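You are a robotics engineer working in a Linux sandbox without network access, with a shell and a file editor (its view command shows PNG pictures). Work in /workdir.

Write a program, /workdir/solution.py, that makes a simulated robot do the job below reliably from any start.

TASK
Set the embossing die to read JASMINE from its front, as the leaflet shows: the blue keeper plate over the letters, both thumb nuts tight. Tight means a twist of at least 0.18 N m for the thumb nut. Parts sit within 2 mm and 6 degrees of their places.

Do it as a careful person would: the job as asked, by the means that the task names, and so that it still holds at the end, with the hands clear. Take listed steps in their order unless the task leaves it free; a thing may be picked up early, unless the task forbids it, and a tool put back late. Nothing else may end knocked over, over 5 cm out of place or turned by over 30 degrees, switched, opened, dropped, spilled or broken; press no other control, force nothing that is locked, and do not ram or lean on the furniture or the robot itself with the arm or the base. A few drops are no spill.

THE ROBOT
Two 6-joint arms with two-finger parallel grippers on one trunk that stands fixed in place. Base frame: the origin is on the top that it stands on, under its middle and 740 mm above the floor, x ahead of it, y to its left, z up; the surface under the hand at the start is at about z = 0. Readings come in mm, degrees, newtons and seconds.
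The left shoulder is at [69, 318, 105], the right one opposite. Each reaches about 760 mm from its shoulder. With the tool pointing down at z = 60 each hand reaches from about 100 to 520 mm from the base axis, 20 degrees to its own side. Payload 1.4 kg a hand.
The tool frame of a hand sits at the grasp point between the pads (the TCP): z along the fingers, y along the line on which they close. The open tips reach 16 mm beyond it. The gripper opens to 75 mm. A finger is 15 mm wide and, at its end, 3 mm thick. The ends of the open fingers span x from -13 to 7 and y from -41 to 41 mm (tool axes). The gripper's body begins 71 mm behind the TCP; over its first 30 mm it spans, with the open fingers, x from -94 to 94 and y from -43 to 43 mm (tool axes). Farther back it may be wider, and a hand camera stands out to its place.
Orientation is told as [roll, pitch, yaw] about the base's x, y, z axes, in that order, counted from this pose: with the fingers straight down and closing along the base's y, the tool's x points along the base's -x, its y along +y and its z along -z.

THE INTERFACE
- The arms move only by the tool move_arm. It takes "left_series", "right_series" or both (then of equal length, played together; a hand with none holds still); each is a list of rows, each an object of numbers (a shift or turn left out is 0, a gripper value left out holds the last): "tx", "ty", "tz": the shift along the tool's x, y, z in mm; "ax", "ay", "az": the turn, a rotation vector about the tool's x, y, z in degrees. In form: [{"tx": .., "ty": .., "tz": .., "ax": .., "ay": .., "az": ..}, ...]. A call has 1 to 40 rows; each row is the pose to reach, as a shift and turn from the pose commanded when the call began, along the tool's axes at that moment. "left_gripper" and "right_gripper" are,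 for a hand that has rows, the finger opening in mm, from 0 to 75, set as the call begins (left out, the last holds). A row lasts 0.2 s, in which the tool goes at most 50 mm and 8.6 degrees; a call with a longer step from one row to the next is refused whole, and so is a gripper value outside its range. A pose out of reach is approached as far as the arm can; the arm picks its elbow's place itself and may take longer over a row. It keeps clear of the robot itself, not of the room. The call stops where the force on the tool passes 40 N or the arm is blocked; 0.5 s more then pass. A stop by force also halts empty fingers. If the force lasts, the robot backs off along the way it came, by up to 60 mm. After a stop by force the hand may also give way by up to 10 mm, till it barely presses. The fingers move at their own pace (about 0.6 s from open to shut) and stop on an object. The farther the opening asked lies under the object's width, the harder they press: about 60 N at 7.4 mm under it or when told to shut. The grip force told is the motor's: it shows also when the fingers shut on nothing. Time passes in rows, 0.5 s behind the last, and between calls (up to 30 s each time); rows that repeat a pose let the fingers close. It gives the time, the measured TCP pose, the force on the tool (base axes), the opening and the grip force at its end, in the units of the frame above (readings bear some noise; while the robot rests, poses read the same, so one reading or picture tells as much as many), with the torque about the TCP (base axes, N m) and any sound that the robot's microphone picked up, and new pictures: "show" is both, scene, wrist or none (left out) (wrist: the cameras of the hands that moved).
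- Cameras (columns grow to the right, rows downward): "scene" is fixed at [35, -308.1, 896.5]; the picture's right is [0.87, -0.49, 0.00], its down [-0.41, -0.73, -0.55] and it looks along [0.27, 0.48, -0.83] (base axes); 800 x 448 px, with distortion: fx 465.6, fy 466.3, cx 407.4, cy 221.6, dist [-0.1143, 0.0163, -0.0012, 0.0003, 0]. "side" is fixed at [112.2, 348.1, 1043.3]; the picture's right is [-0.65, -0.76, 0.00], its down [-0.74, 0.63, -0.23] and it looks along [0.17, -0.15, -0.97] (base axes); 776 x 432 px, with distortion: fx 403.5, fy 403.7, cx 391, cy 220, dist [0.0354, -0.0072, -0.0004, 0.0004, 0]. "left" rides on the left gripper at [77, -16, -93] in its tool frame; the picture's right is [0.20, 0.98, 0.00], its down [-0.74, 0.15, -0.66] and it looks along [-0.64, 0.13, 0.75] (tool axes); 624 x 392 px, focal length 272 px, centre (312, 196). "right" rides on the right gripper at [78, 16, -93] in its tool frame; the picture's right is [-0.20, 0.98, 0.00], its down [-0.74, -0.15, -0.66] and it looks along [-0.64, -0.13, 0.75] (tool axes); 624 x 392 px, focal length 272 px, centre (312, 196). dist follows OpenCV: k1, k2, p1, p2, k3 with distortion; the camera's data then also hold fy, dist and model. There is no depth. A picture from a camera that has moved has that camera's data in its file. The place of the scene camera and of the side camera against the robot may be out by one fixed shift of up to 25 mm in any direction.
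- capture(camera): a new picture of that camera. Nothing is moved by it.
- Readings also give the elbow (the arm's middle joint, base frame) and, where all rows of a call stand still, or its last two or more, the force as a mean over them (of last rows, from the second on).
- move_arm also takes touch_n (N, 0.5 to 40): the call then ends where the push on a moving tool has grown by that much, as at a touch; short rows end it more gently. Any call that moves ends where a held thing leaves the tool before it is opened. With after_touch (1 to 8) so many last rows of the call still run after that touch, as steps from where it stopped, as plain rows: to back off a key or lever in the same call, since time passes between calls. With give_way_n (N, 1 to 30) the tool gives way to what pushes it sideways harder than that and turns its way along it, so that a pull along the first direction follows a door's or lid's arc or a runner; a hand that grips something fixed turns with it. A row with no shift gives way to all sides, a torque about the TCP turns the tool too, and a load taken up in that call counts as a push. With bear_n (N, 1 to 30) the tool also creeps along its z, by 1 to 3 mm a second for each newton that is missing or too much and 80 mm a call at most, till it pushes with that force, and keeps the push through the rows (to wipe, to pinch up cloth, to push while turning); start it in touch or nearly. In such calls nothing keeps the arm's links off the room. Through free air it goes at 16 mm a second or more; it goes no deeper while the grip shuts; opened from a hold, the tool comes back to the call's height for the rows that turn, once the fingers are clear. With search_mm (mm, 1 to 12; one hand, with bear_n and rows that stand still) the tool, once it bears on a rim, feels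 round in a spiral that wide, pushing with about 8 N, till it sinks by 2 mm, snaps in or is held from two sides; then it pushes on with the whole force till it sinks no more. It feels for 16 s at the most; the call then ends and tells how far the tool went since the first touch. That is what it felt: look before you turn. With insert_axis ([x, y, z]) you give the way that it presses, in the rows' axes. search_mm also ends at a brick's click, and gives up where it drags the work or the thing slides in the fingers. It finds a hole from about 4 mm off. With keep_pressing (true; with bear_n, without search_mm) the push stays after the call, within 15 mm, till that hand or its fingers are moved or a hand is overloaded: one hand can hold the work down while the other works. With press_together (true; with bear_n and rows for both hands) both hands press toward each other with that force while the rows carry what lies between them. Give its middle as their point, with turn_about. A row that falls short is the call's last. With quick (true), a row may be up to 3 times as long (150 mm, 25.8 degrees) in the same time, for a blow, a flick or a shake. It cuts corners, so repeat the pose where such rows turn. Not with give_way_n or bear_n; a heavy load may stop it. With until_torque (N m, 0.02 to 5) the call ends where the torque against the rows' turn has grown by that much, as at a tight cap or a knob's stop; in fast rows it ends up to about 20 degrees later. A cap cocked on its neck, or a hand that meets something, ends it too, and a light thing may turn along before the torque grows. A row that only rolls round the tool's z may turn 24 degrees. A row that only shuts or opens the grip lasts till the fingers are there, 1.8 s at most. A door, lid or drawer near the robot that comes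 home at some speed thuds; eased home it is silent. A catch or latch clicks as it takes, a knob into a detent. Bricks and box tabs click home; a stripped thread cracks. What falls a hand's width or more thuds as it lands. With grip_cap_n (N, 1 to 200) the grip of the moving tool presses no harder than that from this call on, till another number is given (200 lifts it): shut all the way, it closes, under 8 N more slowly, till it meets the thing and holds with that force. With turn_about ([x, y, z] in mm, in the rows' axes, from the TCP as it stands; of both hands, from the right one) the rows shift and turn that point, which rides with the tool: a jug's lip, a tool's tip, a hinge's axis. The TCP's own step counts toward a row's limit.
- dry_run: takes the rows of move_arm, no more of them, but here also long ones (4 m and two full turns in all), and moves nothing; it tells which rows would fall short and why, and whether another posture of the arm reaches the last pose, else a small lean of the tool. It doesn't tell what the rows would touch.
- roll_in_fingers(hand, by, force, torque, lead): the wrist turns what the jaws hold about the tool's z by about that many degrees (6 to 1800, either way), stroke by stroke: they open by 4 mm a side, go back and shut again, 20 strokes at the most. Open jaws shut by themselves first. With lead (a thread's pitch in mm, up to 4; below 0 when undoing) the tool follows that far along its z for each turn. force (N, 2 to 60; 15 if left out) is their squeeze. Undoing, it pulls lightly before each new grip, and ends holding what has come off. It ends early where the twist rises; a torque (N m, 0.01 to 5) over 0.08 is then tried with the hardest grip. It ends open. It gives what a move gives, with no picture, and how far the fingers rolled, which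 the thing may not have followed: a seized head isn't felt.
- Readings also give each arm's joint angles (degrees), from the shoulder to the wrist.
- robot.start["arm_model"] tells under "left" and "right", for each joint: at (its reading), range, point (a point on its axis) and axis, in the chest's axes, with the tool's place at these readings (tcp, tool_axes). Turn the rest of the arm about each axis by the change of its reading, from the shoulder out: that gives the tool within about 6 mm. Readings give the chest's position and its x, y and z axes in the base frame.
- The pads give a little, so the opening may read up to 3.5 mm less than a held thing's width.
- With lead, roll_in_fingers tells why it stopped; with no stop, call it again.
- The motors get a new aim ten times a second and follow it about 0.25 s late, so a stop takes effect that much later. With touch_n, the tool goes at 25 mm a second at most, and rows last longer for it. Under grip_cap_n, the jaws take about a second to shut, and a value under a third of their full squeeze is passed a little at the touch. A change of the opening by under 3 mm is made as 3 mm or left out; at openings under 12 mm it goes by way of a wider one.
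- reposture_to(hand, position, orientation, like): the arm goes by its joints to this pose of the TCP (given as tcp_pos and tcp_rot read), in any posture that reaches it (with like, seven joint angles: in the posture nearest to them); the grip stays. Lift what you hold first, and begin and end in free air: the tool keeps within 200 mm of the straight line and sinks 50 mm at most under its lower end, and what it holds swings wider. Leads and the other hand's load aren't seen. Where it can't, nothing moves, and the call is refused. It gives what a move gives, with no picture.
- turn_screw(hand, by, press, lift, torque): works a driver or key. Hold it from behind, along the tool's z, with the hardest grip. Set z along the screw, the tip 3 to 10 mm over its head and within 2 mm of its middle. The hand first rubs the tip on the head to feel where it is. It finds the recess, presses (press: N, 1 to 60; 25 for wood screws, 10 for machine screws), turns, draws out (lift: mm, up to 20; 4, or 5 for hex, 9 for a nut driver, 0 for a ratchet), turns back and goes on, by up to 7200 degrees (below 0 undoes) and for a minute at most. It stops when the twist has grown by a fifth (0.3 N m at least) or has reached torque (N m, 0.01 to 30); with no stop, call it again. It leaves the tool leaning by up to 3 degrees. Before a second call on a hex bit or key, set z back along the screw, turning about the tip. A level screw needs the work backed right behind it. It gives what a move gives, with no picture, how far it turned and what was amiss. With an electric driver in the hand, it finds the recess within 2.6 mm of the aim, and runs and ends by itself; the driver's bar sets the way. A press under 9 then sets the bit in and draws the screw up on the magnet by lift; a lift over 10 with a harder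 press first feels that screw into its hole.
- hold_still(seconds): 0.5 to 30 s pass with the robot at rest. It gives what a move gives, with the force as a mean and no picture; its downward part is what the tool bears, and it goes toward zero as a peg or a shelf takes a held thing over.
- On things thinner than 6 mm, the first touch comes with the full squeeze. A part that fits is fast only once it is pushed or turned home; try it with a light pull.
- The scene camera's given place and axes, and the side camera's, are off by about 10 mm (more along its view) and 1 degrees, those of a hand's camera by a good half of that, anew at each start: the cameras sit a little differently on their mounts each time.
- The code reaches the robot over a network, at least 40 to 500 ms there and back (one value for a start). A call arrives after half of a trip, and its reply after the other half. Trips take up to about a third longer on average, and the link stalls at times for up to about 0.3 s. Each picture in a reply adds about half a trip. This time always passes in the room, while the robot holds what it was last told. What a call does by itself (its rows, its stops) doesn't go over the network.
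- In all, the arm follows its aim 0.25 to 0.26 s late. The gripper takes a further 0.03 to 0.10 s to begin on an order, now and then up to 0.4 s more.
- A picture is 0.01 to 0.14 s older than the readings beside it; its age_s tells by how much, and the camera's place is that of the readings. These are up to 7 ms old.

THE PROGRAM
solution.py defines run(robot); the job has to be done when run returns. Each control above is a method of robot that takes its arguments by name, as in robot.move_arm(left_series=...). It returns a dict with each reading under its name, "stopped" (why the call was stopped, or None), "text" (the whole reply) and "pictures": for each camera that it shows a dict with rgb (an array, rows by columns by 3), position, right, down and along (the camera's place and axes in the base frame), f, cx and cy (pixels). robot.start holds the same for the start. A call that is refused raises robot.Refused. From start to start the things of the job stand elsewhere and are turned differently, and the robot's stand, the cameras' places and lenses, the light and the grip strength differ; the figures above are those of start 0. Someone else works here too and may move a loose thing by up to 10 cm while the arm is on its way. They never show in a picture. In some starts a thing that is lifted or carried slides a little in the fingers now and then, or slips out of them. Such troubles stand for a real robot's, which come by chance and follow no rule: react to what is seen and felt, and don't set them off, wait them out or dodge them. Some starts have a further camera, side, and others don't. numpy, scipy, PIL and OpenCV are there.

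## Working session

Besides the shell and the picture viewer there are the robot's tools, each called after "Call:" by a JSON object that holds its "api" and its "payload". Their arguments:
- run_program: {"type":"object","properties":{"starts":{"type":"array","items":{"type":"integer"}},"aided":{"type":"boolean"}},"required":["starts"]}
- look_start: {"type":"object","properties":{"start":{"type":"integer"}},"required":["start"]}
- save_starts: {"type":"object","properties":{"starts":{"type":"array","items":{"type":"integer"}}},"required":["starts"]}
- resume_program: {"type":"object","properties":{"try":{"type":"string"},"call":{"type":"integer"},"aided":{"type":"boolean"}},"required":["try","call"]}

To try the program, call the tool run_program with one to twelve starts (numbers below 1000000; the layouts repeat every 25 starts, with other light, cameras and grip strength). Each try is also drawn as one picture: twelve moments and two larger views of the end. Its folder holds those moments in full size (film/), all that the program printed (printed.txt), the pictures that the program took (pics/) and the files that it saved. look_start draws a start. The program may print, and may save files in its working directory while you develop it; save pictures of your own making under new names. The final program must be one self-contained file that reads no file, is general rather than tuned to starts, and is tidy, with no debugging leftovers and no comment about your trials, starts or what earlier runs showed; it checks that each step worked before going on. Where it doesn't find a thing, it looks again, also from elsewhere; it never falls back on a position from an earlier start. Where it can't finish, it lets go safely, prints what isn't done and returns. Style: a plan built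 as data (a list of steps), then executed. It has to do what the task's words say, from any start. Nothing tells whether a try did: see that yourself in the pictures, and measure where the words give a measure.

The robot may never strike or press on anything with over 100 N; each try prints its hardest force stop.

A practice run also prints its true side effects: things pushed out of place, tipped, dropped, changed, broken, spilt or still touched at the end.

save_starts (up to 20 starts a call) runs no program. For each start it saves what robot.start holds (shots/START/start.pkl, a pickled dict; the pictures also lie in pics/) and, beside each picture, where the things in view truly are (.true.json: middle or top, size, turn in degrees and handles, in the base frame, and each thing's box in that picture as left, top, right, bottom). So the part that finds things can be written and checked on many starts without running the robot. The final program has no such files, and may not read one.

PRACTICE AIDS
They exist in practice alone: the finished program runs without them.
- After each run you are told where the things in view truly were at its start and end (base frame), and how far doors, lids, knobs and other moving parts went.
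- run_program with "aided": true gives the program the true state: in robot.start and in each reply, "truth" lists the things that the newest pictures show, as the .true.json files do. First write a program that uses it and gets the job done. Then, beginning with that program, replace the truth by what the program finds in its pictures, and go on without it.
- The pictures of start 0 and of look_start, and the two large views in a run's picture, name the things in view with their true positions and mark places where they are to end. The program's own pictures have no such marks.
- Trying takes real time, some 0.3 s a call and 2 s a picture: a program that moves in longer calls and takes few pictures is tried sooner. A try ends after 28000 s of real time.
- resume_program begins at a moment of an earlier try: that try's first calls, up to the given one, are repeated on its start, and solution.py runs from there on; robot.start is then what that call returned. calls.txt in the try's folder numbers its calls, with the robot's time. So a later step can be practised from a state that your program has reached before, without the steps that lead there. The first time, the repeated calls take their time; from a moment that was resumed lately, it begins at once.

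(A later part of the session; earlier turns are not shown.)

```bash
cd /workdir; cat src/32_edges* src/34_shapes* src/35_pat* src/36_fing*
```

```text
# ---------------------------------------------------------------- fitting a shape's edges to a picture

LIGHT, GREEN, BLUE, BRASS, ANY = range(5)
CUES = np.array([[0.3, 0.45, 0.25, 0], [-0.6, 1.7, -1.1, 0], [-1, 0, 1, 0], [0.75, 0.15, -0.9, 0.8],
                 [0.3, 0.45, 0.25, 0]])


def edge(a, b, side, cue=LIGHT, step=2.5, weight=1.0):
    """Samples of a straight edge: point, tangent, the way in which the cue rises, cue and weight."""
    a, b = np.array(a, float), np.array(b, float)
    length = norm(b - a)
    count = max(1, int((length - 1.5) / step))
    samples = np.tile([*(a + b) / 2, *(b - a) / length, *side, cue, weight], (count, 1))
    samples[:, :3] += (np.arange(count) - (count - 1) / 2)[:, None] * step * samples[:, 3:6]
    return samples


def rectangle(x0, x1, y0, y1, z, outward, cue=LIGHT, step=2.5, weight=1.0):
    """The four edges of a level rectangle; the cue rises outward (1) or inward (-1)."""
    corners = [(x0, y0, z), (x1, y0, z), (x1, y1, z), (x0, y1, z)]
    sides = outward * np.array([(0, -1, 0), (1, 0, 0), (0, 1, 0), (-1, 0, 0)])
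    return np.vstack([edge(corners[k], corners[(k + 1) % 4], sides[k], cue, step, weight) for k in range(4)])


def circle(x, radius, z, outward, cue, count=24, weight=1.0):
    angles = np.arange(count) * 2 * np.pi / count
    return np.array([[x + radius * c, radius * s, z, -s, c, 0, outward * c, outward * s, 0, cue, weight]
                     for c, s in zip(np.cos(angles), np.sin(angles))])


def flanks(x, radius, z0, z1, eye, outward, cue, step=2.0, weight=1.0):
    """The two outlines of an upright cylinder, seen from eye."""
    toward = np.arctan2(eye[1], eye[0] - x)
    spread = np.arccos(min(1.0, radius / max(np.hypot(eye[1], eye[0] - x), 1e-6)))
    ways = [np.array([np.cos(toward + s * spread), np.sin(toward + s * spread), 0]) for s in (-1, 1)]
    return np.vstack([edge(radius * w + (x, 0, z0), radius * w + (x, 0, z1), outward * w, cue, step, weight)
                      for w in ways])


def behind_boxes(points, eye, boxes, margin=-0.05):
    """Which points are hidden from the eye by boxes (x0, x1, y0, y1, z0, z1)."""
    boxes = np.asarray(boxes, float).reshape(-1, 3, 2)
    rays = eye - points
    rays = np.where(np.abs(rays) < 1e-9, 1e-9, rays)[:, None]
    a, b = (boxes[:, :, 0] - margin - points[:, None]) / rays, (boxes[:, :, 1] + margin - points[:, None]) / rays
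    enter, leave = np.minimum(a, b).max(-1), np.maximum(a, b).min(-1)
    return ((enter < leave) & (leave > 0) & (enter < 1)).any(1)


def seek_edges(view, samples, reach):
    """For edge samples in the camera's axes: the pixels where the edge truly lies, its normals there,
    how plain it is, and how many pixels long a millimetre of it is."""
    at = view.pixels(samples[:, :3])
    along = 10 * (view.pixels(samples[:, :3] + 0.1 * samples[:, 3:6]) - at)
    lengths = np.linalg.norm(along, axis=1) + 1e-12
    along /= lengths[:, None]
    normals = along[:, ::-1] * (1, -1)
    rising = ((view.pixels(samples[:, :3] + 0.1 * samples[:, 6:9]) - at) * normals).sum(1)
    normals *= np.where(rising < 0, -1, 1)[:, None]
    offsets = np.arange(-int(2 * reach) - 2, int(2 * reach) + 3) / 2
    lines = at[:, None] + offsets[None, :, None] * normals[:, None]
    colours = sum(view.sample(view.soft, lines + shift * along[:, None]) for shift in (-1.5, -0.5, 0.5, 1.5)) / 4
    cues = samples[:, 9].astype(int)
    profiles = (colours * CUES[cues][:, None]).sum(-1)
    slopes = (profiles[:, 2:] - profiles[:, :-2]) / (colours[..., :3].mean((1, 2))[:, None] + 25)
    slopes[cues == ANY] = np.abs(slopes[cues == ANY])
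    offsets = offsets[2:-2]
    before, middle, after = slopes[:, :-2], slopes[:, 1:-1], slopes[:, 2:]
    peaks = np.where((middle >= before) & (middle > after), np.maximum(middle, 0), 0)
    pick = np.argmax(np.sqrt(peaks) * np.exp(-0.5 * (offsets / reach) ** 2), 1)
    rows = np.arange(len(pick))
    a, b, c = before[rows, pick], middle[rows, pick], after[rows, pick]
    distance = offsets[pick] + 0.25 * np.clip((a - c) / np.minimum(a - 2 * b + c, -1e-9), -1, 1)
    return at + normals * distance[:, None], normals, peaks[rows, pick], lengths


def edge_strength(view, samples, shifts):
    """How plainly edge samples in the base frame show after each of these shifts."""
    at = samples[:, :3] + shifts[:, None]
    high, low = (view.sample(view.soft, view.project(at + s * samples[:, 6:9])) for s in (1.3, -1.3))
    rise = ((high - low) * CUES[samples[:, 9].astype(int)]).sum(-1) / (high + low + 50)[..., :3].mean(-1)
    rise = np.where(samples[:, 9] == ANY, np.abs(rise), rise)
    return ((np.clip(10 * rise, -1, 1) - 0.3) * samples[:, 10] * view.looks("clear", at)).sum(1)


def placed(samples, p):
    result = samples.copy()
    result[:, :3] = apply(p, samples[:, :3])
    result[:, 3:6], result[:, 6:9] = samples[:, 3:6] @ p[:3, :3].T, samples[:, 6:9] @ p[:3, :3].T
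    return result


class Fit:
    """A fitted pose with its information matrix (shift and turn about its origin, base axes),
    the share of edge samples that agree, and their number."""

    def __init__(self, where, information, share, count):
        self.pose, self.information, self.share, self.count = where, information, share, count

    def merit(self):
        return self.count * (2 - 1 / max(self.share, 0.05)) if self.count else -np.inf


def fit(views, shape, guess, spread, reaches=(7, 5, 3.5, 2.5, 2), hidden=None, noise=0.5, start=(0, 0, 0)):
    """Move a shape onto its edges in the views, starting at a point of its guessed pose. shape(eye, view) gives
    the edge samples seen from eye, spread tells how far off the guess may be, hidden(points, eye) what is hidden."""
    prior = np.diag(1 / np.asarray(spread, float) ** 2) if np.ndim(spread) == 1 else spread
    where, information, agree = guess @ pose(start), np.zeros((6, 6)), np.zeros(0)
    for reach in reaches:
        found = []
        for view in views:
            eye = view.camera[:3, 3]
            samples = shape(apply(inverse(where), eye), view)
            points = apply(where, samples[:, :3])
            keep = view.looks("clear", points) > 0.99
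            if hidden is not None:
                keep &= ~hidden(points, eye)
            if keep.sum() > 3:
                samples, seen = samples[keep], inverse(view.camera) @ where
                targets, normals, plain, lengths = seek_edges(view, placed(samples, seen), reach)
                weights = samples[:, 10] * ramp(plain, 0.012, 0.06)
                found.append((view, samples[:, :3], targets, normals, weights, lengths))
        if not found:
            break
        weights, lengths = (np.concatenate([f[k] for f in found]) for k in (4, 5))
        for _ in range(4):
            misses, slopes = [], []
            for view, points, targets, across, _, _ in found:
                points = apply(where, points)
                at = view.project(points)
                misses.append(((targets - at) * across).sum(1))
                slope = np.stack([((view.project(points + 0.01 * axis) - at) * across).sum(1) * 100
                                  for axis in np.eye(3)], 1)
                slopes.append(np.c_[slope, np.radians(np.cross(points - where[:3, 3], slope))])
            misses, slopes = np.concatenate(misses), np.vstack(slopes)
            straying = (1 + (misses / (0.1 + 0.22 * reach)) ** 2) ** 1.5
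            trust = weights * np.minimum(lengths / 1.5, 1.5) / straying / noise ** 2
            information = slopes.T @ (slopes * trust[:, None])
            step = np.linalg.solve(information + prior, slopes.T @ (trust * misses) + prior @ gap(where, guess))
            where = moved(where, step)
        agree = (np.abs(misses) < 0.8) & (weights > 0.1)
    return Fit(where, information, float(agree.mean()) if len(agree) else 0.0, int(agree.sum()))


# ---------------------------------------------------------------- the shapes of the parts and of the fingers

# The die: origin in the middle of its top, x from the first pocket to the last, its front at -y.
DIE_TOP, DIE_HALF, BEVEL = 24.0, (126.0, 31.9), 0.6
LUG = (149.7, 15.4, -18.4)  # the end, the half width and the top of the lugs by which it is bolted down
POCKETS, POCKET_DEPTH = [20.0 * k for k in range(-3, 4)], 10.0
MOUTH, THROAT = (8.92, 12.9, 0.0), (8.32, 12.4, -1.15)  # half sizes and heights of a pocket's chamfer
STUDS, STUD_RADIUS, STUD_HEIGHT = (-106.0, 106.0), 3.85, 26.0


def die_boxes():
    (length, width), (a, b, _) = DIE_HALF, MOUTH
    walls = [-length] + [x + s * a for x in POCKETS for s in (-1, 1)] + [length]
    return ([(-length, length, -width, width, -DIE_TOP, -POCKET_DEPTH)]
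            + [(-length, length, y0, y1, -POCKET_DEPTH - 1, 0) for y0, y1 in ((-width, -b), (b, width))]
            + [(x0, x1, -b - 1, b + 1, -POCKET_DEPTH - 1, 0) for x0, x1 in zip(walls[::2], walls[1::2])])


def pocket_edges(eye):
    """The rim of each pocket and, on the walls that face the eye, the foot of the chamfer and of the wall."""
    (a, b, _), (c, d, z) = MOUTH, THROAT
    rims = np.vstack([rectangle(x - a, x + a, -b, b, 0, 1) for x in POCKETS])
    walls = np.vstack([rectangle(x - c, x + c, -d, d, level, way, weight=weight)
                       for x in POCKETS for level, way, weight in ((z, 1, 1), (-POCKET_DEPTH, -1, 0.5))])
    slant = ((walls[:, :3] - eye) * walls[:, 6:9]).sum(1) * np.where(walls[:, 2] == z, 1, -1)
    return np.vstack([rims, walls[slant > np.where(walls[:, 2] == z, 0.5, 0.05) * eye[2]]])


def die_shape(eye, view):
    eye = eye + BEVEL * UP
    (length, width), parts = DIE_HALF, [pocket_edges(eye)]
    for k, side in enumerate([(0, -1, 0), (1, 0, 0), (0, 1, 0), (-1, 0, 0)]):
        corners = [(-length, -width), (length, -width), (length, width), (-length, width)]
        (x0, y0), (x1, y1) = corners[k], corners[(k + 1) % 4]
        facing = np.dot(side, eye - (x0, y0, 0)) > 0
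        parts.append(edge((x0, y0, 0), (x1, y1, 0), side, ANY if facing else GREEN, 3.0))
        if facing and side[0] == 0:
            parts.append(edge((x0, y0, 2 * BEVEL - DIE_TOP), (x1, y1, 2 * BEVEL - DIE_TOP), side, ANY, 4.0, 0.5))
    (end, half, z), sides = LUG, [(0, -1, 0), (1, 0, 0), (0, 1, 0)]
    corners = [(length, -half, z), (end, -half, z), (end, half, z), (length, half, z)]
    for turn in (np.eye(3), rot(180 * UP)):
        parts += [edge(turn @ a, turn @ b, -turn @ side, step=2.0) for a, b, side in zip(corners, corners[1:], sides)]
    samples = np.vstack(parts)
    posts = [(x - 5, x + 5, -5, 5, 0, STUD_HEIGHT + 1) for x in STUDS]
    samples = placed(samples[~behind_boxes(samples[:, :3], eye, die_boxes() + posts)], pose(-BEVEL * UP))
    return np.vstack([samples] + [flanks(x, STUD_RADIUS, 4, STUD_HEIGHT - 1, eye, 1, ANY) for x in STUDS])


# A letter block: origin in the middle of its sole, x to the letter's right, y to its top.
BLOCK_BOXES = [(-8, 8, -12, 12, 0, 8.3), (-8, 8, -9, 9, 7, 26)]
BLOCK_SECTION = [(-12, 0), (12, 0), (12, 8.3), (9, 8.3), (9, 26), (-9, 26), (-9, 8.3), (-12, 8.3)]
LETTER_TOP, STROKE = 28.85, 1.3
STROKES = {
    "J": [[(-0.8, 6.2), (4.3, 6.2), (4.3, -2.5), (3, -5.2), (0, -6.2), (-3, -5.2), (-4.5, -2.5)]],
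    "A": [[(-5.2, -6.2), (0, 6.2), (5.2, -6.2)], [(-3.4, -2), (3.4, -2)]],
    "S": [[(4.3, 4), (2.5, 5.8), (0, 6.2), (-3, 5.5), (-4.4, 3.3), (-3, 1), (3, -1), (4.4, -3.3), (3, -5.5),
           (0, -6.2), (-2.5, -5.8), (-4.3, -4)]],
    "M": [[(-5.2, -6.2), (-5.2, 6.2), (0, -2), (5.2, 6.2), (5.2, -6.2)]],
    "I": [[(-2.6, 6.2), (2.6, 6.2)], [(0, 6.2), (0, -6.2)], [(-2.6, -6.2), (2.6, -6.2)]],
    "N": [[(-4.6, -6.2), (-4.6, 6.2), (4.6, -6.2), (4.6, 6.2)]],
    "E": [[(4.3, 6.2), (-4.5, 6.2), (-4.5, -6.2), (4.3, -6.2)], [(-4.5, 0), (3, 0)]],
    "T": [[(-5, 6.2), (5, 6.2)], [(0, 6.2), (0, -6.2)]],
    "O": [[(5.2 * np.cos(a), 6.2 * np.sin(a)) for a in np.linspace(0, 2 * np.pi, 13)]],
    "L": [[(-4, 6.2), (-4, -6.2), (4.3, -6.2)]],
}


def stroke_ends(letter):
    return np.array([(a, b) for line in STROKES[letter] for a, b in zip(line, line[1:])], float)


def stroke_distance(letter, points):
    ends = stroke_ends(letter)
    way, to = ends[:, 1] - ends[:, 0], points[:, None, :2] - ends[:, 0]
    along = np.clip((to * way).sum(-1) / (way * way).sum(-1), 0, 1)
    return np.linalg.norm(to - along[..., None] * way, axis=-1).min(1)


def letter_edges(letter, eye):
    """The outline of a raised letter, on the sides that face away from the eye."""
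    parts = []
    for a, b in stroke_ends(letter):
        across = np.r_[(b - a)[::-1] * (1, -1), 0] / norm(b - a)
        for side in (across, -across):
            weight = 0.7 if side @ eye < 0.25 * eye[2] else 0.15
            parts.append(edge((*a, LETTER_TOP) + STROKE * side, (*b, LETTER_TOP) + STROKE * side, -side,
                              step=1.8, weight=weight))
    samples = np.vstack(parts)
    return samples[stroke_distance(letter, samples) > STROKE - 0.1]


def block_shape(letter=None, outline=LIGHT):
    corners = list(zip(BLOCK_SECTION, BLOCK_SECTION[1:] + BLOCK_SECTION[:1]))
    normals = [np.array([0, z1 - z0, y0 - y1]) / np.hypot(z1 - z0, y1 - y0) for (y0, z0), (y1, z1) in corners]

    def shape(eye, view):
        parts = []
        for k, ((y0, z0), (y1, z1)) in enumerate(corners):
            seen, seen_before = (normals[n] @ (eye - (0, y0, z0)) > 0 for n in (k, k - 1))
            if seen and seen_before:
                parts.append(edge((-8, y0, z0), (8, y0, z0), normals[k] - normals[k - 1], ANY, 2, 0.4))
            elif seen != seen_before and k not in (3, 6):
                parts.append(edge((-8, y0, z0), (8, y0, z0), normals[k - 1 if seen else k], outline, 2))
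            for x in (-8, 8):
                end_seen = x * eye[0] > 64
                if seen != end_seen:
                    parts.append(edge((x, y0, z0), (x, y1, z1), normals[k] if end_seen else (x / 8, 0, 0), outline, 2))
                elif seen:
                    parts.append(edge((x, y0, z0), (x, y1, z1), normals[k] - (x / 8, 0, 0), ANY, 2, 0.3))
        samples = np.vstack(parts)
        samples = samples[~behind_boxes(samples[:, :3], eye, BLOCK_BOXES + [(-4.5, 4.5, -6, 6, 26.5, LETTER_TOP)])]
        return np.vstack([samples, letter_edges(letter, eye)]) if letter and eye[2] > 40 else samples
    return shape


# The keeper plate and the thumb nut: origin in the middle of the underside.
PLATE_HALF, PLATE_TOP, WINDOW_HALF, PLATE_HOLE = (123.6, 23.4), 7.9, (69.6, 10.3), 4.3
PLATE_BOXES = [(-123.6, 123.6, -23.4, -10.3, 0, 7.9), (-123.6, 123.6, 10.3, 23.4, 0, 7.9),
               (-123.6, -69.6, -11, 11, 0, 7.9), (69.6, 123.6, -11, 11, 0, 7.9)]
NUT_RADIUS, NUT_HUB, NUT_TOP, NUT_HOLE, HUB_RADIUS = 14.15, 6.75, 17.75, 4.0, 8.9


def plate_shape(eye, view):
    parts = []
    for (a, b), outward in ((PLATE_HALF, 1), (WINDOW_HALF, -1)):
        corners = [(-a, -b), (a, -b), (a, b), (-a, b), (-a, -b)]
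        for p, q, side in zip(corners, corners[1:], outward * np.array([(0, -1, 0), (1, 0, 0), (0, 1, 0), (-1, 0, 0)])):
            facing = side @ (eye - (*p, 0)) > 0
            z = 0.3 if facing else PLATE_TOP
            parts.append(edge((*p, z), (*q, z), -side, BLUE, 3))
            if facing:
                parts.append(edge((*p, PLATE_TOP), (*q, PLATE_TOP), -side, ANY, 3, 0.3))
    samples = np.vstack(parts)
    samples = samples[~behind_boxes(samples[:, :3], eye, PLATE_BOXES)]
    return np.vstack([samples] + [circle(x, PLATE_HOLE, PLATE_TOP, 1, ANY, 16) for x in STUDS])


def nut_shape(eye, view):
    way = 1 if eye[2] > 12 else -1
    face, back = (circle(0, NUT_RADIUS, z, -1, BRASS, 36) for z in (NUT_TOP, NUT_HUB)[::way])
    near = ((eye - face[:, :3]) * face[:, 6:9]).sum(1) < 0
    face[:, 8], back[:, 8], face[near, 9:] = -way, way, (ANY, 0.4)
    parts = [face, back[near], flanks(0, NUT_RADIUS, NUT_HUB, NUT_TOP, eye, -1, BRASS)]
    if abs(eye[2]) > 0.3 * norm(eye):
        parts.append(circle(0, NUT_HOLE, NUT_TOP * (way > 0), 1, ANY, 16))
    hub = np.vstack([circle(0, HUB_RADIUS, 0, -1, ANY), flanks(0, HUB_RADIUS, 0, NUT_HUB, eye, -1, ANY)])
    return np.vstack(parts + [hub] * bool(eye[2] < 0.3 * norm(eye)))


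# How a part can lie on a level top: its turn, the height of its middle, and the grasps that it takes to stand it up.
MIDDLES = {"block": 15.0, "nut": 12.0, "plate": 4.0}
STANCES = {"block": [((0, 0, 0), 15, 0), ((0, 90, 0), 8, 1), ((99.6, 0, 0), 10.7, 1), ((180, 0, 0), 15, 2)],
           "nut": [((0, 0, 0), 12, 0), ((50.5, 0, 0), 14.6, 1), ((90, 0, 0), 14.2, 1), ((180, 0, 0), 6, 2)]}


def lying(kind, axes, middle):
    """A part's pose with these axes and its middle at a point."""
    return pose(middle - MIDDLES[kind] * axes[..., 2], axes)


# ---------------------------------------------------------------- how the things look from afar

def leaflet_line(z, x0, x1):
    """Points across the leaning leaflet at one height, on both sides of its middle."""
    xs = np.arange(x0, x1, 6.0)
    return grid(np.r_[-xs, xs], [(z - 133) * 0.49], z)


def letter_pattern(letter):
    points = patch(7, 8, LETTER_TOP, step=0.7)
    distance = stroke_distance(letter, points)
    return [("ink", 1, points[distance < 1]), ("ink", -1, points[distance > 2])]


PATTERNS = {
    "die": [("grey", 0.6, patch(122, 29, -2)), ("grey", 0.1, patch(138, 10, -19, hole=(128, 99))),
            ("table", 0.35, patch(120, 56, -14, hole=(999, 40))), ("table", 0.15, patch(168, 40, -14, hole=(150, 99))),
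            ("table", -0.5, patch(122, 29, -2)), ("grey", -0.2, patch(120, 50, -14, hole=(999, 38)))],
    "tray": [("grey", 0.45, patch(136, 64, 10)), ("table", -0.5, patch(136, 64, 10)),
             ("table", 0.55, patch(160, 87, 7, hole=(146, 73))), ("dark", 0.2, patch(105, 40, 20)),
             ("clear", -0.55, patch(150, 78, 8))],
    "plate": [("blue", 0.8, patch(122, 22, 8, hole=(74, 12))), ("blue", -0.3, patch(66, 4, 6)),
              ("blue", -0.6, patch(142, 44, 6, hole=(130, 31))), ("table", 0.2, patch(142, 48, -4, hole=(132, 36)))],
    "nut": [("brass", 0.7, ring(4, 12, 14)), ("brass", -0.7, ring(24, 32, 10)), ("table", 0.3, ring(24, 36, 10))],
    "block": [("dark", 0.8, patch(7, 8, 24, step=1.5)), ("ink", 1, patch(5, 6, LETTER_TOP, step=1.5)),
              ("dark", -0.6, ring(24, 30, 14)), ("ink", -1, ring(11, 16, LETTER_TOP))],
    "fallen block": [("dark", 1, ring(0, 9, 0)), ("dark", -1, ring(24, 32, 0))],
    "fallen nut": [("brass", 1, ring(0, 9, 0)), ("brass", -1, ring(24, 32, 0))],
    "leaflet": [("paper", 0.2, leaflet_line(z, 0, 205)) for z in (8, 70, 135, 200, 259)]
               + [("paper", -0.1, leaflet_line(z, 218, 250)) for z in (40, 135, 230)]
               + [("paper", -0.25, leaflet_line(282, 0, 205)), ("table", 0.25, leaflet_line(-14, 0, 205))],
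    **{letter: letter_pattern(letter) for letter in STROKES},
}
LEVELS = {"die": (DIE_TOP,), "tray": (0,), "plate": (14, 0), "nut": (0,), "block": (2,), "leaflet": (0,)}


# A finger: tool axes, y counted outward from its pad.
FINGER_OUTER = np.array([(6.64, 2.81, 14.13), (6.87, 5.53, -2.5), (7.54, 6.8, -12.32), (8.39, 22.75, -52.81)])
FINGER_BACK = np.array([(1.06, 0, 16.45), (-4.84, 0, 16.2), (-17.47, 0, 2.12), (-38.35, 1.29, -21.89),
                        (-53.33, 2.24, -38.79)])
FINGER_FRONT = np.array([(7.13, 0, 14.15), (8.11, 0.08, -0.23), (0.79, 1.27, -29.58), (0.38, 2.69, -58.04)])
FINGER_TIP = np.array([5.91, 1.0, 16.23])


def finger_shape(eye, view):
    parts = []
    for side in (-1, 1):
        inner = FINGER_BACK if side * eye[1] < view.opening / 2 else FINGER_FRONT
        samples = np.vstack([edge(a, b, (0, way, 0), step=2.0) for line, way in ((FINGER_OUTER, 1), (inner, -1))
                             for a, b in zip(line, line[1:])] + [[*FINGER_TIP, 0, 1, 0, -0.6, 0, 0.8, LIGHT, 3]])
        samples[:, 1] += view.opening / 2
        samples[:, [1, 4, 7]] *= side
        parts.append(samples)
    return np.vstack(parts)


def mask_fingers(view, mount, opening):
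    """Strike the gripper's own pixels from a hand camera's view."""
    base = [(x, y, -66) for x in (9, -90) for y in (2, 24)]
    finger = np.vstack([FINGER_OUTER, FINGER_BACK, FINGER_FRONT, FINGER_TIP, base]) + (0, opening / 2, 0)
    body = [(x, y, z) for x in (-94, 14) for y in (-50, 50) for z in (-64, -95)]
    for points in (finger, finger * (1, -1, 1), body):
        view.strike(view.pixels(apply(inverse(mount), points)))
    view.clear = cv2.erode(view.clear, np.ones((7, 7), np.uint8))
    view.clear[[0, 1, -2, -1]] = view.clear[:, [0, 1, -2, -1]] = 0


def find_mount(views, told):
    """The hand camera's true place on the tool, from the outline of the fingers."""
    across, along = np.arange(-22, 23, 1.5), np.arange(-30, 31, 3)
    shifts = np.stack(np.meshgrid(across, across, along), -1).reshape(-1, 3)
    score = 0
    for view in views[:2]:
        samples = placed(finger_shape(told[:3, 3], view)[::2], inverse(told))
        light = np.log(view.soft[..., :3].mean(2) + 10)
        outside, inside = (view.sample(light, view.pixels(samples[:, :3] + s * samples[:, 6:9] + shifts[:, None]))
                           for s in (1.5, -1.5))
        score = score + np.clip(outside - inside, -0.5, 0.5).sum(1)
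    for view in views:
        view.camera = told
    lever = np.eye(6)
    lever[:3, 3:] = np.radians(np.cross(np.eye(3), told[:3, 3]).T)
    prior = lever.T @ np.diag(1 / np.array([10, 10, 10, 0.6, 0.6, 0.6]) ** 2) @ lever
    result = fit(views, finger_shape, pose(told[:3, :3] @ shifts[np.argmax(score)]), prior, (7, 6, 5, 4, 3, 2, 2))
    return inverse(result.pose) @ told, result.share
```

```bash
cd /workdir; cat src/40_room* src/50_hand*
```

```text
# ---------------------------------------------------------------- the things on the bench, and room to move

SOLIDS = {
    "die": [(-126, 126, -32, 32, -DIE_TOP, 0), (-150, 150, -16, 16, -DIE_TOP, -12)]
           + [(x - 4, x + 4, -4, 4, 0, STUD_HEIGHT) for x in STUDS],
    "tray": [(-140, 140, -68, 68, 0, 4)] + [(-140, 140, y - 3, y + 3, 0, 14) for y in (-65, 65)]
            + [(x - 3, x + 3, -68, 68, 0, 14) for x in (-137, 137)],
    "block": [(-8, 8, -12, 12, 0, 8.3), (-8, 8, -9, 9, 7, 29)],
    "rest": [(-91, 91, -7, 7, 0, 14)] + [(x - 6, x + 6, -36, 36, 0, 14) for x in (-85, 85)],
    "plate": PLATE_BOXES,
    "nut": [(-13.5, 13.5, -13.5, 13.5, 0, NUT_TOP)],
    "leaflet": [(-210, 210, 0.49 * z - 64, 127 - 0.2 * z, z, z + 19) for z in range(0, 266, 19)],
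    "stand": [(-44, 44, -44, 44, 0, 110), (-192, -140, -26, 26, 548, 900)]
             + [(-0.35 * z - 14, 53 - 0.35 * z, -26, 26, z, z + 40) for z in range(110, 550, 40)]
             + [(24, 96, y - 102, y + 102, 0, 14) for y in (-300, 300)],
}
# Balls (x, y, z, radius) that cover a finger, y counted outward from its pad, and the rest of the hand.
FINGER_BALLS = np.array([(x, y, z, r) for xs, y, z, r in (
    ((4.5, -3), 1.5, 14.3, 2), ((4, -4, -11), 2.3, 6, 3), ((3, -8, -19), 3, -4, 4), ((2, -13, -27), 4, -15, 5.5),
    ((0, -19, -37), 7, -28, 8), ((-3, -26, -48), 10, -43, 11), ((-5, -30, -56, -80), 11, -60, 14)) for x in xs])
HAND_BALLS = np.array([(x, y, -82, 13) for x in (-77, -53, -29, -5) for y in (-35, 35)]
                      + [(x, y, -98, 27) for x in (-66, -20) for y in (-16, 16)]
                      + [(-44, 0, -130, 42), (-44, 0, -170, 45), (25, 0, -108, 20), (52, 0, -106, 20)]
                      + [(84, y, -95, 11.5) for y in (-20, 0, 20)] + [(72, y, -108, 19) for y in (-15, 15)], float)
LINK_BALLS = [(1, (0, 0, z), 52) for z in (66, 132, 198)] + [(2, (0, 0, 0), 58)] \
    + [(2, (x, 0, 60), 50) for x in (45, 95, 145, 195, 245)] + [(3, (60, 0, 0), 52)]

ARM_FEET = np.array([(60, y, z) for y in (-300, 300) for z in (40, 105)])


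class Thing:
    """Something on the bench. Its margin tells how far off its pose may be."""

    def __init__(self, kind, where, margin=0.0, letter=None):
        self.kind, self.pose, self.margin, self.letter = kind, where, margin, letter
        self.seat = None  # its place on the die, once it is there
        self.fallen = False  # it may lie any way up, and on top of other things

    def __str__(self):
        return f"letter {self.letter or 'block'}" if self.kind == "block" else self.kind

    @property
    def toppled(self):
        return self.fallen and self.kind in STANCES

    @property
    def middle(self):
        return apply(self.pose, MIDDLES[self.kind] * UP)

    def balls(self):
        """Balls that cover the thing while it is carried."""
        if self.kind == "plate":
            return np.array([(x, y, 4, 6) for x in np.linspace(-119, 119, 13) for y in (-19, 19)])
        return np.array([(0, 0, 9, 13.0), (0, 0, 19 if self.kind == "block" else 9, 12)])

    def distance(self, points):
        boxes = np.array(SOLIDS[self.kind], float).reshape(-1, 3, 2)
        outside = np.abs(apply(inverse(self.pose), points)[..., None, :] - boxes.mean(2)) - np.ptp(boxes, axis=2) / 2
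        distances = np.linalg.norm(np.maximum(outside, 0), axis=-1) + np.minimum(outside.max(-1), 0)
        return distances.min(-1) - self.margin

    def shape(self, held=False):
        if self.kind == "block":
            return block_shape(None if self.fallen else self.letter, ANY if held else LIGHT)
        return {"die": die_shape, "plate": plate_shape, "nut": nut_shape}[self.kind]

    def hides(self, points, eye):
        local = inverse(self.pose)
        return behind_boxes(apply(local, points), apply(local, eye), SOLIDS[self.kind], 0.5)


def corners_of(boxes):
    return np.array([corner for box in boxes for corner in itertools.product(*np.reshape(box, (3, 2)))])


def apart(thing, other):
    return norm(thing.pose[:2, 3] - other.pose[:2, 3])


def arm_balls(links, tools, opening, extra=()):
    """Centres and radii of balls that cover an arm; extra balls ride with its tool."""
    finger = FINGER_BALLS + (0, opening / 2, 0, 0)
    hand = np.vstack([finger, finger * (1, -1, 1, 1), HAND_BALLS, *extra])
    centres = [apply(tools, hand[:, :3])] + [apply(links[k], at)[:, None] for k, at, _ in LINK_BALLS]
    return np.concatenate(centres, 1), np.r_[hand[:, 3], [radius for _, _, radius in LINK_BALLS]]


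def clearance(centres, radii, things, others=None, wary=0.0, enough=60.0):
    """For each set of balls: how far it keeps from the bench top, other balls and the things, swollen by wary."""
    free = np.minimum(centres[..., 2] - radii, enough)
    for thing in things:
        extent = norm(np.abs(np.reshape(SOLIDS[thing.kind], (-1, 3, 2))).max((0, 2))) + thing.margin + enough
        near = np.linalg.norm(centres - thing.pose[:3, 3], axis=-1) - radii < extent
        if near.any():
            free[near] = np.minimum(free[near], thing.distance(centres[near]) - radii[np.nonzero(near)[1]] - wary)
    for centre, radius in zip(*others) if others else ():
        free = np.minimum(free, np.linalg.norm(centres - centre, axis=-1) - radii - radius)
    return free.min(1)


def own_clearance(centres, radii):
    """For each set of balls: how far the hand keeps from its own upper arm and from the feet of both arms."""
    count = len(radii) - len(LINK_BALLS)
    hand, radii, upper_arm = centres[:, :count, None], radii[:count], centres[:, None, count:count + 3]
    return (np.minimum(np.linalg.norm(hand - upper_arm, axis=-1).min(2) - 68,
                       np.linalg.norm(hand - ARM_FEET, axis=-1).min(2) - 76) - radii).min(1)


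def between(a, b, step):
    return np.linspace(a, b, int(np.abs(b - a).max() / step) + 2)


def shortest_way(nodes, passable, patience):
    """A short chain of passable joint-space legs from the first node to the last, or None."""
    lengths = np.linalg.norm((nodes[:, None] - nodes) * (1, 1, 0.8, 0.5, 0.4, 0.25), axis=-1)
    costs = lengths + lengths ** 2 / 60 + 4
    is_free = functools.lru_cache(None)(lambda a, b: passable(nodes[a], nodes[b]))
    for _ in range(patience):
        total, before = dijkstra(costs, indices=0, return_predecessors=True)
        if not np.isfinite(total[-1]):
            return None
        chain = [len(nodes) - 1]
        while chain[0]:
            chain.insert(0, before[chain[0]])
        blocked = next((leg for leg in zip(chain, chain[1:]) if not is_free(*leg)), None)
        if blocked is None:
            way = [0]
            while way[-1] != chain[-1]:
                way.append(next(node for node in chain[::-1] if is_free(way[-1], node)))
            return nodes[way]
        costs[blocked] = costs[blocked[::-1]] = np.inf
    return None


# ---------------------------------------------------------------- one arm and its hand

# What is wrong with an arm's readings: six joint offsets, six sags, six plays,
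# an offset of the tool, and a shift of the base.
ERROR_MEAN = np.r_[np.zeros(12), -0.2, np.zeros(14)]
ERROR_SPREAD = np.array([1.5, 1.5, 2, 3.5, 3, 2.5, 0.01, 0.6, 0.6, 0.8, 0.8, 0.4,
                         0.15, 0.1, 0.1, 0.1, 0.15, 0.15, 1.2, 1.2, 1.5, 0.5, 0.5, 0.5, 5, 5, 0.5])
LAG = np.array([0.2, 0.7, 0.5, 0.45, 0.3, 0.4])  # how far friction keeps the joints behind their command
TREMOR = np.array([0.3, 0.7, -0.7, 0.55, 0.4, 0.5])  # a shake of the joints that just overcomes it
STIFFNESS = np.array([80, 80, 80, 10, 10, 10]) * np.radians(1000)  # N mm a degree
STRETCHED = 60.0  # with the elbow bent less than this, the arm swings for long after a move
WEIGHTS = {"block": 0.4, "nut": 0.7, "plate": 1.85}


class Trouble(Exception):
    """A step did not go as it should."""


class Unreachable(Trouble):
    """An arm cannot get to a pose."""


def levers(side, joints, point=(0, 0, 0)):
    """The torque on each joint from a unit weight at a point of the tool."""
    links = link_poses(side, joints)
    return np.stack([(apply(link, axis) - link[..., :3, 3]) * np.cross(UP, apply(links[-1], point) - link[..., :3, 3])
                     for link, axis in zip(links, joint_layout(side)[1])], -2).sum(-1)


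def joint_errors(side, joints, errors, push=0.0):
    return errors[..., :6] + errors[..., 6:12] * levers(side, joints) / 300 + errors[..., 12:18] * push


def true_tool(side, joints, errors, push=0.0):
    tool = link_poses(side, joints + joint_errors(side, joints, errors, push))[-1] @ nudge(errors[..., 18:24])
    return shifted(tool, errors[..., 24:])


def camera_of(picture):
    return pose(picture["position"], Rotation.from_matrix(
        np.array([picture[k] for k in ("right", "down", "along")]).T).as_matrix())


class Hand:
    """Moves an arm in true poses, and keeps track of its readings, its command and what it holds."""

    def __init__(self, robot, side, things):
        self.robot, self.side, self.things = robot, side, things
        self.other, self.load = None, None
        self.hold, self.source = None, None  # the load's pose in the tool's frame, and where it was taken from
        self.parked, self.doubt = False, 4.0  # doubt: by how many degrees the tool may be misread
        self.shyness = 0.0  # grows whenever the robot finds that the hand comes too close to its body
        self.trail, self.dice = [], np.random.default_rng(0)  # the last waypoints, and a source of new ones
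        self.errors, self.command, self.anchored = ERROR_MEAN, None, False
        self.note(robot.start)
        self.command = self.reading
        self.mount = self.told_mount = inverse(self.reading) @ camera_of(robot.start["pictures"][side])
        self.goal, self.open_view = self.tool, View(robot.start["pictures"][side])
        mask_fingers(self.open_view, self.mount, 75)

    def note(self, reply):
        def told(name):
            return reply[f"{self.side}_{name}"]
        self.reply, self.width, self.force = reply, told("gripper_width"), np.array(told("wrist_force"))
        self.torque = np.array(told("wrist_torque"))
        axes = Rotation.from_euler("xyz", told("tcp_rot"), degrees=True).as_matrix() @ TOOL_DOWN
        self.reading = pose(told("tcp_pos"), axes)
        self.joints = solve_joints(self.side, self.reading)
        if not np.isfinite(self.joints).all():
            self.joints = np.delete(np.array(told("joint angles"), float), 2)
        self.push = np.zeros(6) if self.command is None else np.nan_to_num(
            np.tanh((solve_joints(self.side, self.command) - self.joints) / 0.3))

    @property
    def tool(self):
        return true_tool(self.side, self.joints, self.errors, self.push)

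    @property
    def base(self):
        return joint_layout(self.side)[0][0]

    def aim(self, tool):
        """The joint readings at which the tool truly has this pose."""
        joints = solve_joints(self.side, shifted(tool, -self.errors[24:]) @ inverse(nudge(self.errors[18:24])))
        return joints - joint_errors(self.side, joints - self.errors[:6], self.errors)

    # -------- what is possible

    def balls(self, joints, opening=None, loaded=True):
        load = self.load if loaded else None
        extra = [np.c_[apply(self.hold, load.balls()[:, :3]), load.balls()[:, 3]]] if load else []
        joints = np.atleast_2d(joints)
        return arm_balls(link_poses(self.side, joints + self.errors[:6]), true_tool(self.side, joints, self.errors),
                         self.width if opening is None else opening, extra)

    def room(self, joints, opening=None, ignore=(), alone=False, wary=0.0):
        """How far the arm keeps from everything in each posture; alone leaves out the other arm and the load."""
        centres, radii = self.other.balls(self.other.joints)
        others = None if alone else (centres[0][radii > 18], radii[radii > 18] + 25)
        things = [thing for thing in self.things if thing not in (self.load, self.other.load, *ignore)]
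        balls = self.balls(joints, opening, not alone)
        return np.minimum(clearance(*balls, things, others, wary), own_clearance(*balls) - self.shyness - wary)

    def sees(self, tools, points):
        """For each pose of the tool: the share of the points that its camera has in view past the open fingers."""
        pixels = self.open_view.pixels(apply(inverse(tools @ self.mount), points))
        return View.sample(self.open_view.clear, pixels).mean(1)

    @staticmethod
    def leeway(joints, elbow=19):
        """How many degrees each posture keeps from the ends of the joints' ranges and from a straight elbow."""
        limits = JOINT_LIMITS.copy()
        limits[2, 0], limits[4] = elbow, limits[4] + (8, -8)
        return np.nan_to_num(np.minimum(joints - limits[:, 0], limits[:, 1] - joints).min(-1), nan=-99)

    def eased(self, tool, slack=0.0):
        """The pose or, to bring it within reach, one that leans a little or lies up to slack mm nearer."""
        outward = rot((0, 0, np.degrees(np.arctan2(*(tool[:2, 3] - self.base[:2])[::-1]))))[:, 0]
        back, lean, _ = grid(np.linspace(0, slack, 7), (0, 3, -3, 6, -6, 10, -10), 0).T
        tools = moved(tool, np.c_[np.outer(-back, outward), np.outer(lean, np.cross(outward, UP))])
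        return tools[np.argmin(back / 5 + np.abs(lean) + 20 * np.maximum(2 - self.leeway(self.aim(tools)), 0))]

    def way_to(self, goal):
        """Postures that lead from the present one to the goal without coming close to anything."""
        ends = np.array([self.joints, goal])
        tools, rooms = true_tool(self.side, ends, self.errors), self.room(ends)

        def roomy(postures, wanted):
            places = true_tool(self.side, postures, self.errors)[:, :3, 3]
            away = np.linalg.norm(places[:, None] - tools[:, :3, 3], axis=-1)
            return self.room(postures) >= np.minimum((rooms - 1.5 + wanted * away / 180).min(1), wanted)

        def passable(a, b, wanted=22):
            return all(roomy(between(a, b, step), wanted).all() for step in (7, 1.2))

        if passable(*ends):
            return ends
        nodes = list(self.trail)
        for tool, joints in zip(tools, ends):
            inward = (self.base - tool[:3, 3]) * (1, 1, 0)
            steps = [up * UP + back * inward / norm(inward) for up in (30, 70, 140, 230) for back in (0, 60, 140)]
            steps += [shift + 30 * UP for shift in grid((-70, 0, 70), (-70, 0, 70), 0)]
            nodes += list(self.aim(shifted(tool, steps)))
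            nodes += [(joints[0], *bend, 90, joints[5])
                      for bend in ((-25, 135, 60), (-10, 90, 70), (15, 55, 70), (-15, 65, 65), (-30, 70, 45))]
        for wanted, count, least in ((22, 60, (-35, 45, 0)), (9, 80, (-45, 25, -20)), (4, 200, (-60, 20, -60))):
            nodes = np.vstack([nodes, self.dice.uniform((ends[:, 0].min() - 25, *least, 60, -90),
                                                        (ends[:, 0].max() + 25, 45, 145, 85, 120, 90), (count, 6))])
            nodes = nodes[self.leeway(nodes) > 2]
            way = shortest_way(np.vstack([ends[0], nodes[roomy(nodes, wanted)], goal]),
                               functools.partial(passable, wanted=wanted), 5 * count)
            if way is not None:
                self.trail = [*self.trail[-8:], *way[1:-1]]
                return way
        raise Unreachable(f"the {self.side} arm finds no free way")

    # -------- moving

    def play(self, poses, opening=None, may_stop=False, **options):
        """Run rows through these poses, which are given as the arm reads them."""
        self.anchor()
        if opening is not None:
            options[f"{self.side}_gripper"] = float(opening)
        ends = np.concatenate([self.command[None], poses])
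        parts = (np.linalg.norm(gap(ends[:-1], ends[1:]).reshape(-1, 2, 3), axis=2) / (48, 8.3)).max(1) // 1 + 1
        poses = [moved(a, gap(a, b) * (k + 1) / n) for a, b, n in zip(ends, ends[1:], parts) for k in range(int(n))]
        for first in range(0, len(poses), 40):
            part = np.array(poses[first:first + 40])
            steps = inverse(self.command) @ part
            rows = [dict(zip(("tx", "ty", "tz", "ax", "ay", "az"), row))
                    for row in np.c_[steps[:, :3, 3], rot_vector(steps)].tolist()]
            reply = self.robot.move_arm(**{f"{self.side}_series": rows}, **options)
            self.command = part[-1]
            self.note(reply)
            if reply["stopped"] or "out of reach" in reply["text"]:
                self.anchored = False
                self.shyness = min(24.0, self.shyness + 6 * ("would meet" in reply["text"]))
                if reply["stopped"] and "blocked" not in reply["stopped"] and not may_stop:
                    raise Trouble(f"the {self.side} arm was stopped: {reply['stopped']}")
                if norm(gap(self.reading, poses[-1])[:3]) > 16 and not may_stop:
                    raise Unreachable(f"the {self.side} arm falls short")
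                return reply["stopped"]
        return None

    def anchor(self):
        """After a call that fell short: command the pose that is read, so that the command is known again."""
        if not self.anchored:
            angles = Rotation.from_matrix(self.reading[:3, :3] @ TOOL_DOWN).as_euler("xyz", degrees=True)
            self.command = self.reading
            with contextlib.suppress(self.robot.Refused):
                self.note(self.robot.reposture_to(
                    hand=self.side, position=self.reading[:3, 3].tolist(), orientation=angles.tolist(),
                    like=self.reply[f"{self.side}_joint angles"]))
                self.anchored = True

    def drive(self, postures, press=0.0, **options):
        """One row for each posture, commanded so that the soft joints bear the load and press down with press."""
        if self.load:
            postures = postures - WEIGHTS[self.load.kind] * levers(self.side, postures, self.hold[:3, 3]) / STIFFNESS
        postures = postures + press * levers(self.side, postures, TIP) / STIFFNESS
        return self.play(link_poses(self.side, postures)[-1], **options)

    def follow(self, postures, step=30.0, **options):
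        """Move through postures, with rows of at most step mm that start and end gently and lead the friction."""
        postures = np.vstack([between(a, b, 0.5)[:-1] for a, b in zip(postures, postures[1:])] + [postures[-1]])
        poses = link_poses(self.side, postures)[-1]
        gaps = gap(poses[:-1], poses[1:])
        length = np.r_[0, np.cumsum(np.maximum.reduce([
            np.linalg.norm(gaps[:, :3], axis=1) / step, np.linalg.norm(gaps[:, 3:], axis=1) / 7,
            np.abs(np.diff(postures, axis=0)).max(1) / 8]))]
        speeds = np.convolve(np.ones(int(length[-1]) + 1), np.ones(5 if postures[:, 2].min() < STRETCHED else 2))
        marks = np.r_[0, np.cumsum(speeds)] * length[-1] / speeds.sum()
        rows = np.stack([np.interp(marks, length, postures[:, k]) for k in range(6)], 1)
        leads = itertools.accumulate(np.diff(rows, axis=0), lambda lead, change: np.clip(lead + 4 * change, -LAG, LAG),
                                     initial=np.zeros(6))
        return self.drive(rows[1:] + np.array(list(leads))[1:], **options)

    def travel(self, tool, parking=False, **options):
        """Move the tool to a pose by a free way, with the other arm parked."""
        goal = self.aim(tool)
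        if self.leeway(goal) < 0:
            raise Unreachable(f"the {self.side} arm cannot reach that far")
        if not parking:
            self.other.park()
        self.goal, self.parked = tool, False
        for tolerance in (2.5, 5, 5):
            way = self.way_to(goal)
            with contextlib.suppress(Unreachable):
                self.follow(way, 25.0 if self.load else 40.0, **options)
            if np.abs(self.joints - goal).max() < tolerance:
                return
            self.anchored = False
        raise Unreachable(f"the {self.side} arm falls short")

    def park(self):
        """Draw the arm back to its own side."""
        if not self.parked:
            postures = np.array([(-swing, -18, 108, 65, 90, 0) for swing in (50, 70, 90, 110)], float)
            best = postures[np.argmax(self.room(postures, 75, alone=True))]
            self.travel(true_tool(self.side, best, self.errors), parking=True)
            self.parked = True

    def line(self, start, end, count):
        postures = self.aim(moved(start, np.linspace(0, 1, count + 1)[:, None] * gap(start, end)))
        if self.leeway(postures[1:], elbow=15).min() < -1.5:
            raise Unreachable(f"the {self.side} arm cannot reach that far")
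        return np.where(np.isfinite(postures), postures, self.joints)

    def glide(self, tool, step=10.0, **options):
        """Move the tool in a straight line."""
        postures = self.line(self.tool, tool, int(norm(gap(self.tool, tool)) / 8) + 1)
        self.goal = tool
        return self.follow(postures, step, **options)

    def rise(self, height, step=8.0, **options):
        self.glide(self.eased(shifted(self.tool, height * UP)), step, **options)

    def settle(self, tool, within=1.0, height=1.5, tries=4):
        """Bring the tool to a pose close by: a dying tremor shakes off the joints' friction."""
        tremor = np.r_[np.linspace(2.4, 0.7, 11) * (-1) ** np.arange(11), 0][:, None] * TREMOR
        aim = tool
        for attempt in range(tries):
            miss = gap(self.tool, tool)
            if norm(miss[:2]) < within and abs(miss[2]) < height and norm(miss[3:]) < within:
                break
            aim = moved(aim, 0.8 * miss) if attempt else aim
            self.drive(self.line(self.tool, aim, 1)[-1] + tremor)
        self.goal = tool

    def grip(self, opening, **options):
        self.anchor()
        self.play([self.command] * 2, opening, **options)

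    def look(self):
        """A view from the hand's camera, taken at rest."""
        self.anchor()
        if self.joints[2] < STRETCHED:
            self.play([self.command] * 6)
        for _ in range(4):
            before = self.reading
            self.play([self.command], show="wrist")
            if norm(gap(before, self.reading)[:3]) < 1.5:
                break
        view = View(self.reply["pictures"][self.side], self.tool @ self.mount)
        view.opening = self.width
        mask_fingers(view, self.mount, self.width)
        return view

    def look_from(self, tool):
        self.travel(tool, opening=75)
        if self.mount is self.told_mount:
            self.learn_mount()
        return self.look()

    def learn_mount(self):
        """Find the camera's place on the tool, from the fingers nearly shut and open."""
        views = []
        for opening in (16, 75):
            self.grip(opening)
            views.insert(0, self.look())
            views[0].clear[:] = 1
        mount, share = find_mount(views, self.told_mount)
        self.mount = mount if share > 0.4 else self.told_mount.copy()


class Calibration:
    """Learns the arms' errors from sightings of things that lie level at a known height, and of the fixed die."""

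    def __init__(self, hands):
        self.hands, self.sightings, self.die = hands, [], None

    def add(self, hand, found, height, is_die=False):
        if sum(s[0] is hand and s[3] == is_die and norm(s[1] - hand.joints) < 6 for s in self.sightings) >= 2:
            return
        lever = np.eye(6)
        lever[:3, 3:] = np.radians(np.cross(np.eye(3), found.pose[:3, 3] - hand.tool[:3, 3]).T)
        spread = 6 * np.linalg.inv(found.information + np.eye(6) / 400) \
            + lever @ np.diag(np.array([0.5, 0.5, 0.6, 0.2, 0.2, 0.2]) ** 2) @ lever.T
        if not is_die:
            spread += np.diag([1e6, 1e6, 0, 0, 0, 1e6])
        elif self.die is None:
            self.die = np.r_[found.pose[:2, 3], yaw_of(found.pose)]
        self.sightings.append((hand, hand.joints, hand.push, is_die, inverse(hand.tool) @ found.pose,
                               flat(*found.pose[:2, 3], height, yaw_of(found.pose)),
                               np.linalg.inv(np.linalg.cholesky(spread))))
        self.solve()

    def turn_die(self):
        """The die turns out to stand the other way round."""
        half_turn = flat(0, 0, 0, 180)
        self.die[2] += 180
        self.sightings = [(*s[:4], s[4] @ half_turn, s[5] @ half_turn, s[6]) for s in self.sightings]

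    def misses(self, errors, dies):
        result = []
        for k, hand in enumerate(self.hands):
            own = [s[1:] for s in self.sightings if s[0] is hand]
            if own:
                joints, push, is_die, seen, level, weight = map(np.array, zip(*own))
                seen = true_tool(hand.side, joints, errors[:, k, None], push) @ seen
                result.append((weight @ gap(np.where(is_die[:, None, None], dies, level), seen)[..., None])[..., 0])
        return np.concatenate(result, 1)

    def solve(self):
        state = np.r_[self.hands[0].errors, self.hands[1].errors, np.zeros(3) if self.die is None else self.die]
        mean, prior = np.r_[ERROR_MEAN, ERROR_MEAN, state[-3:]], np.r_[ERROR_SPREAD, ERROR_SPREAD, [1e3] * 3] ** -2.0
        for turn in range(4):
            states = state + np.vstack([0 * state, 0.01 * np.eye(len(state))])
            misses = self.misses(states[:, :-3].reshape(len(states), 2, -1),
                                 flat(states[:, -3], states[:, -2], DIE_TOP, states[:, -1])[:, None])
            trust = np.repeat(1 / (1 + (misses[0] ** 2).sum(1) / (12 if turn else 400)), 6)
            slopes = (misses[1:] - misses[0]).reshape(len(state), -1) * 100
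            state = state + np.linalg.solve((slopes * trust) @ slopes.T + np.diag(prior),
                                            prior * (mean - state) - slopes @ (trust * misses[0].ravel()))
        self.hands[0].errors, self.hands[1].errors = state[:-3].reshape(2, -1)
        self.die = None if self.die is None else state[-3:]
```

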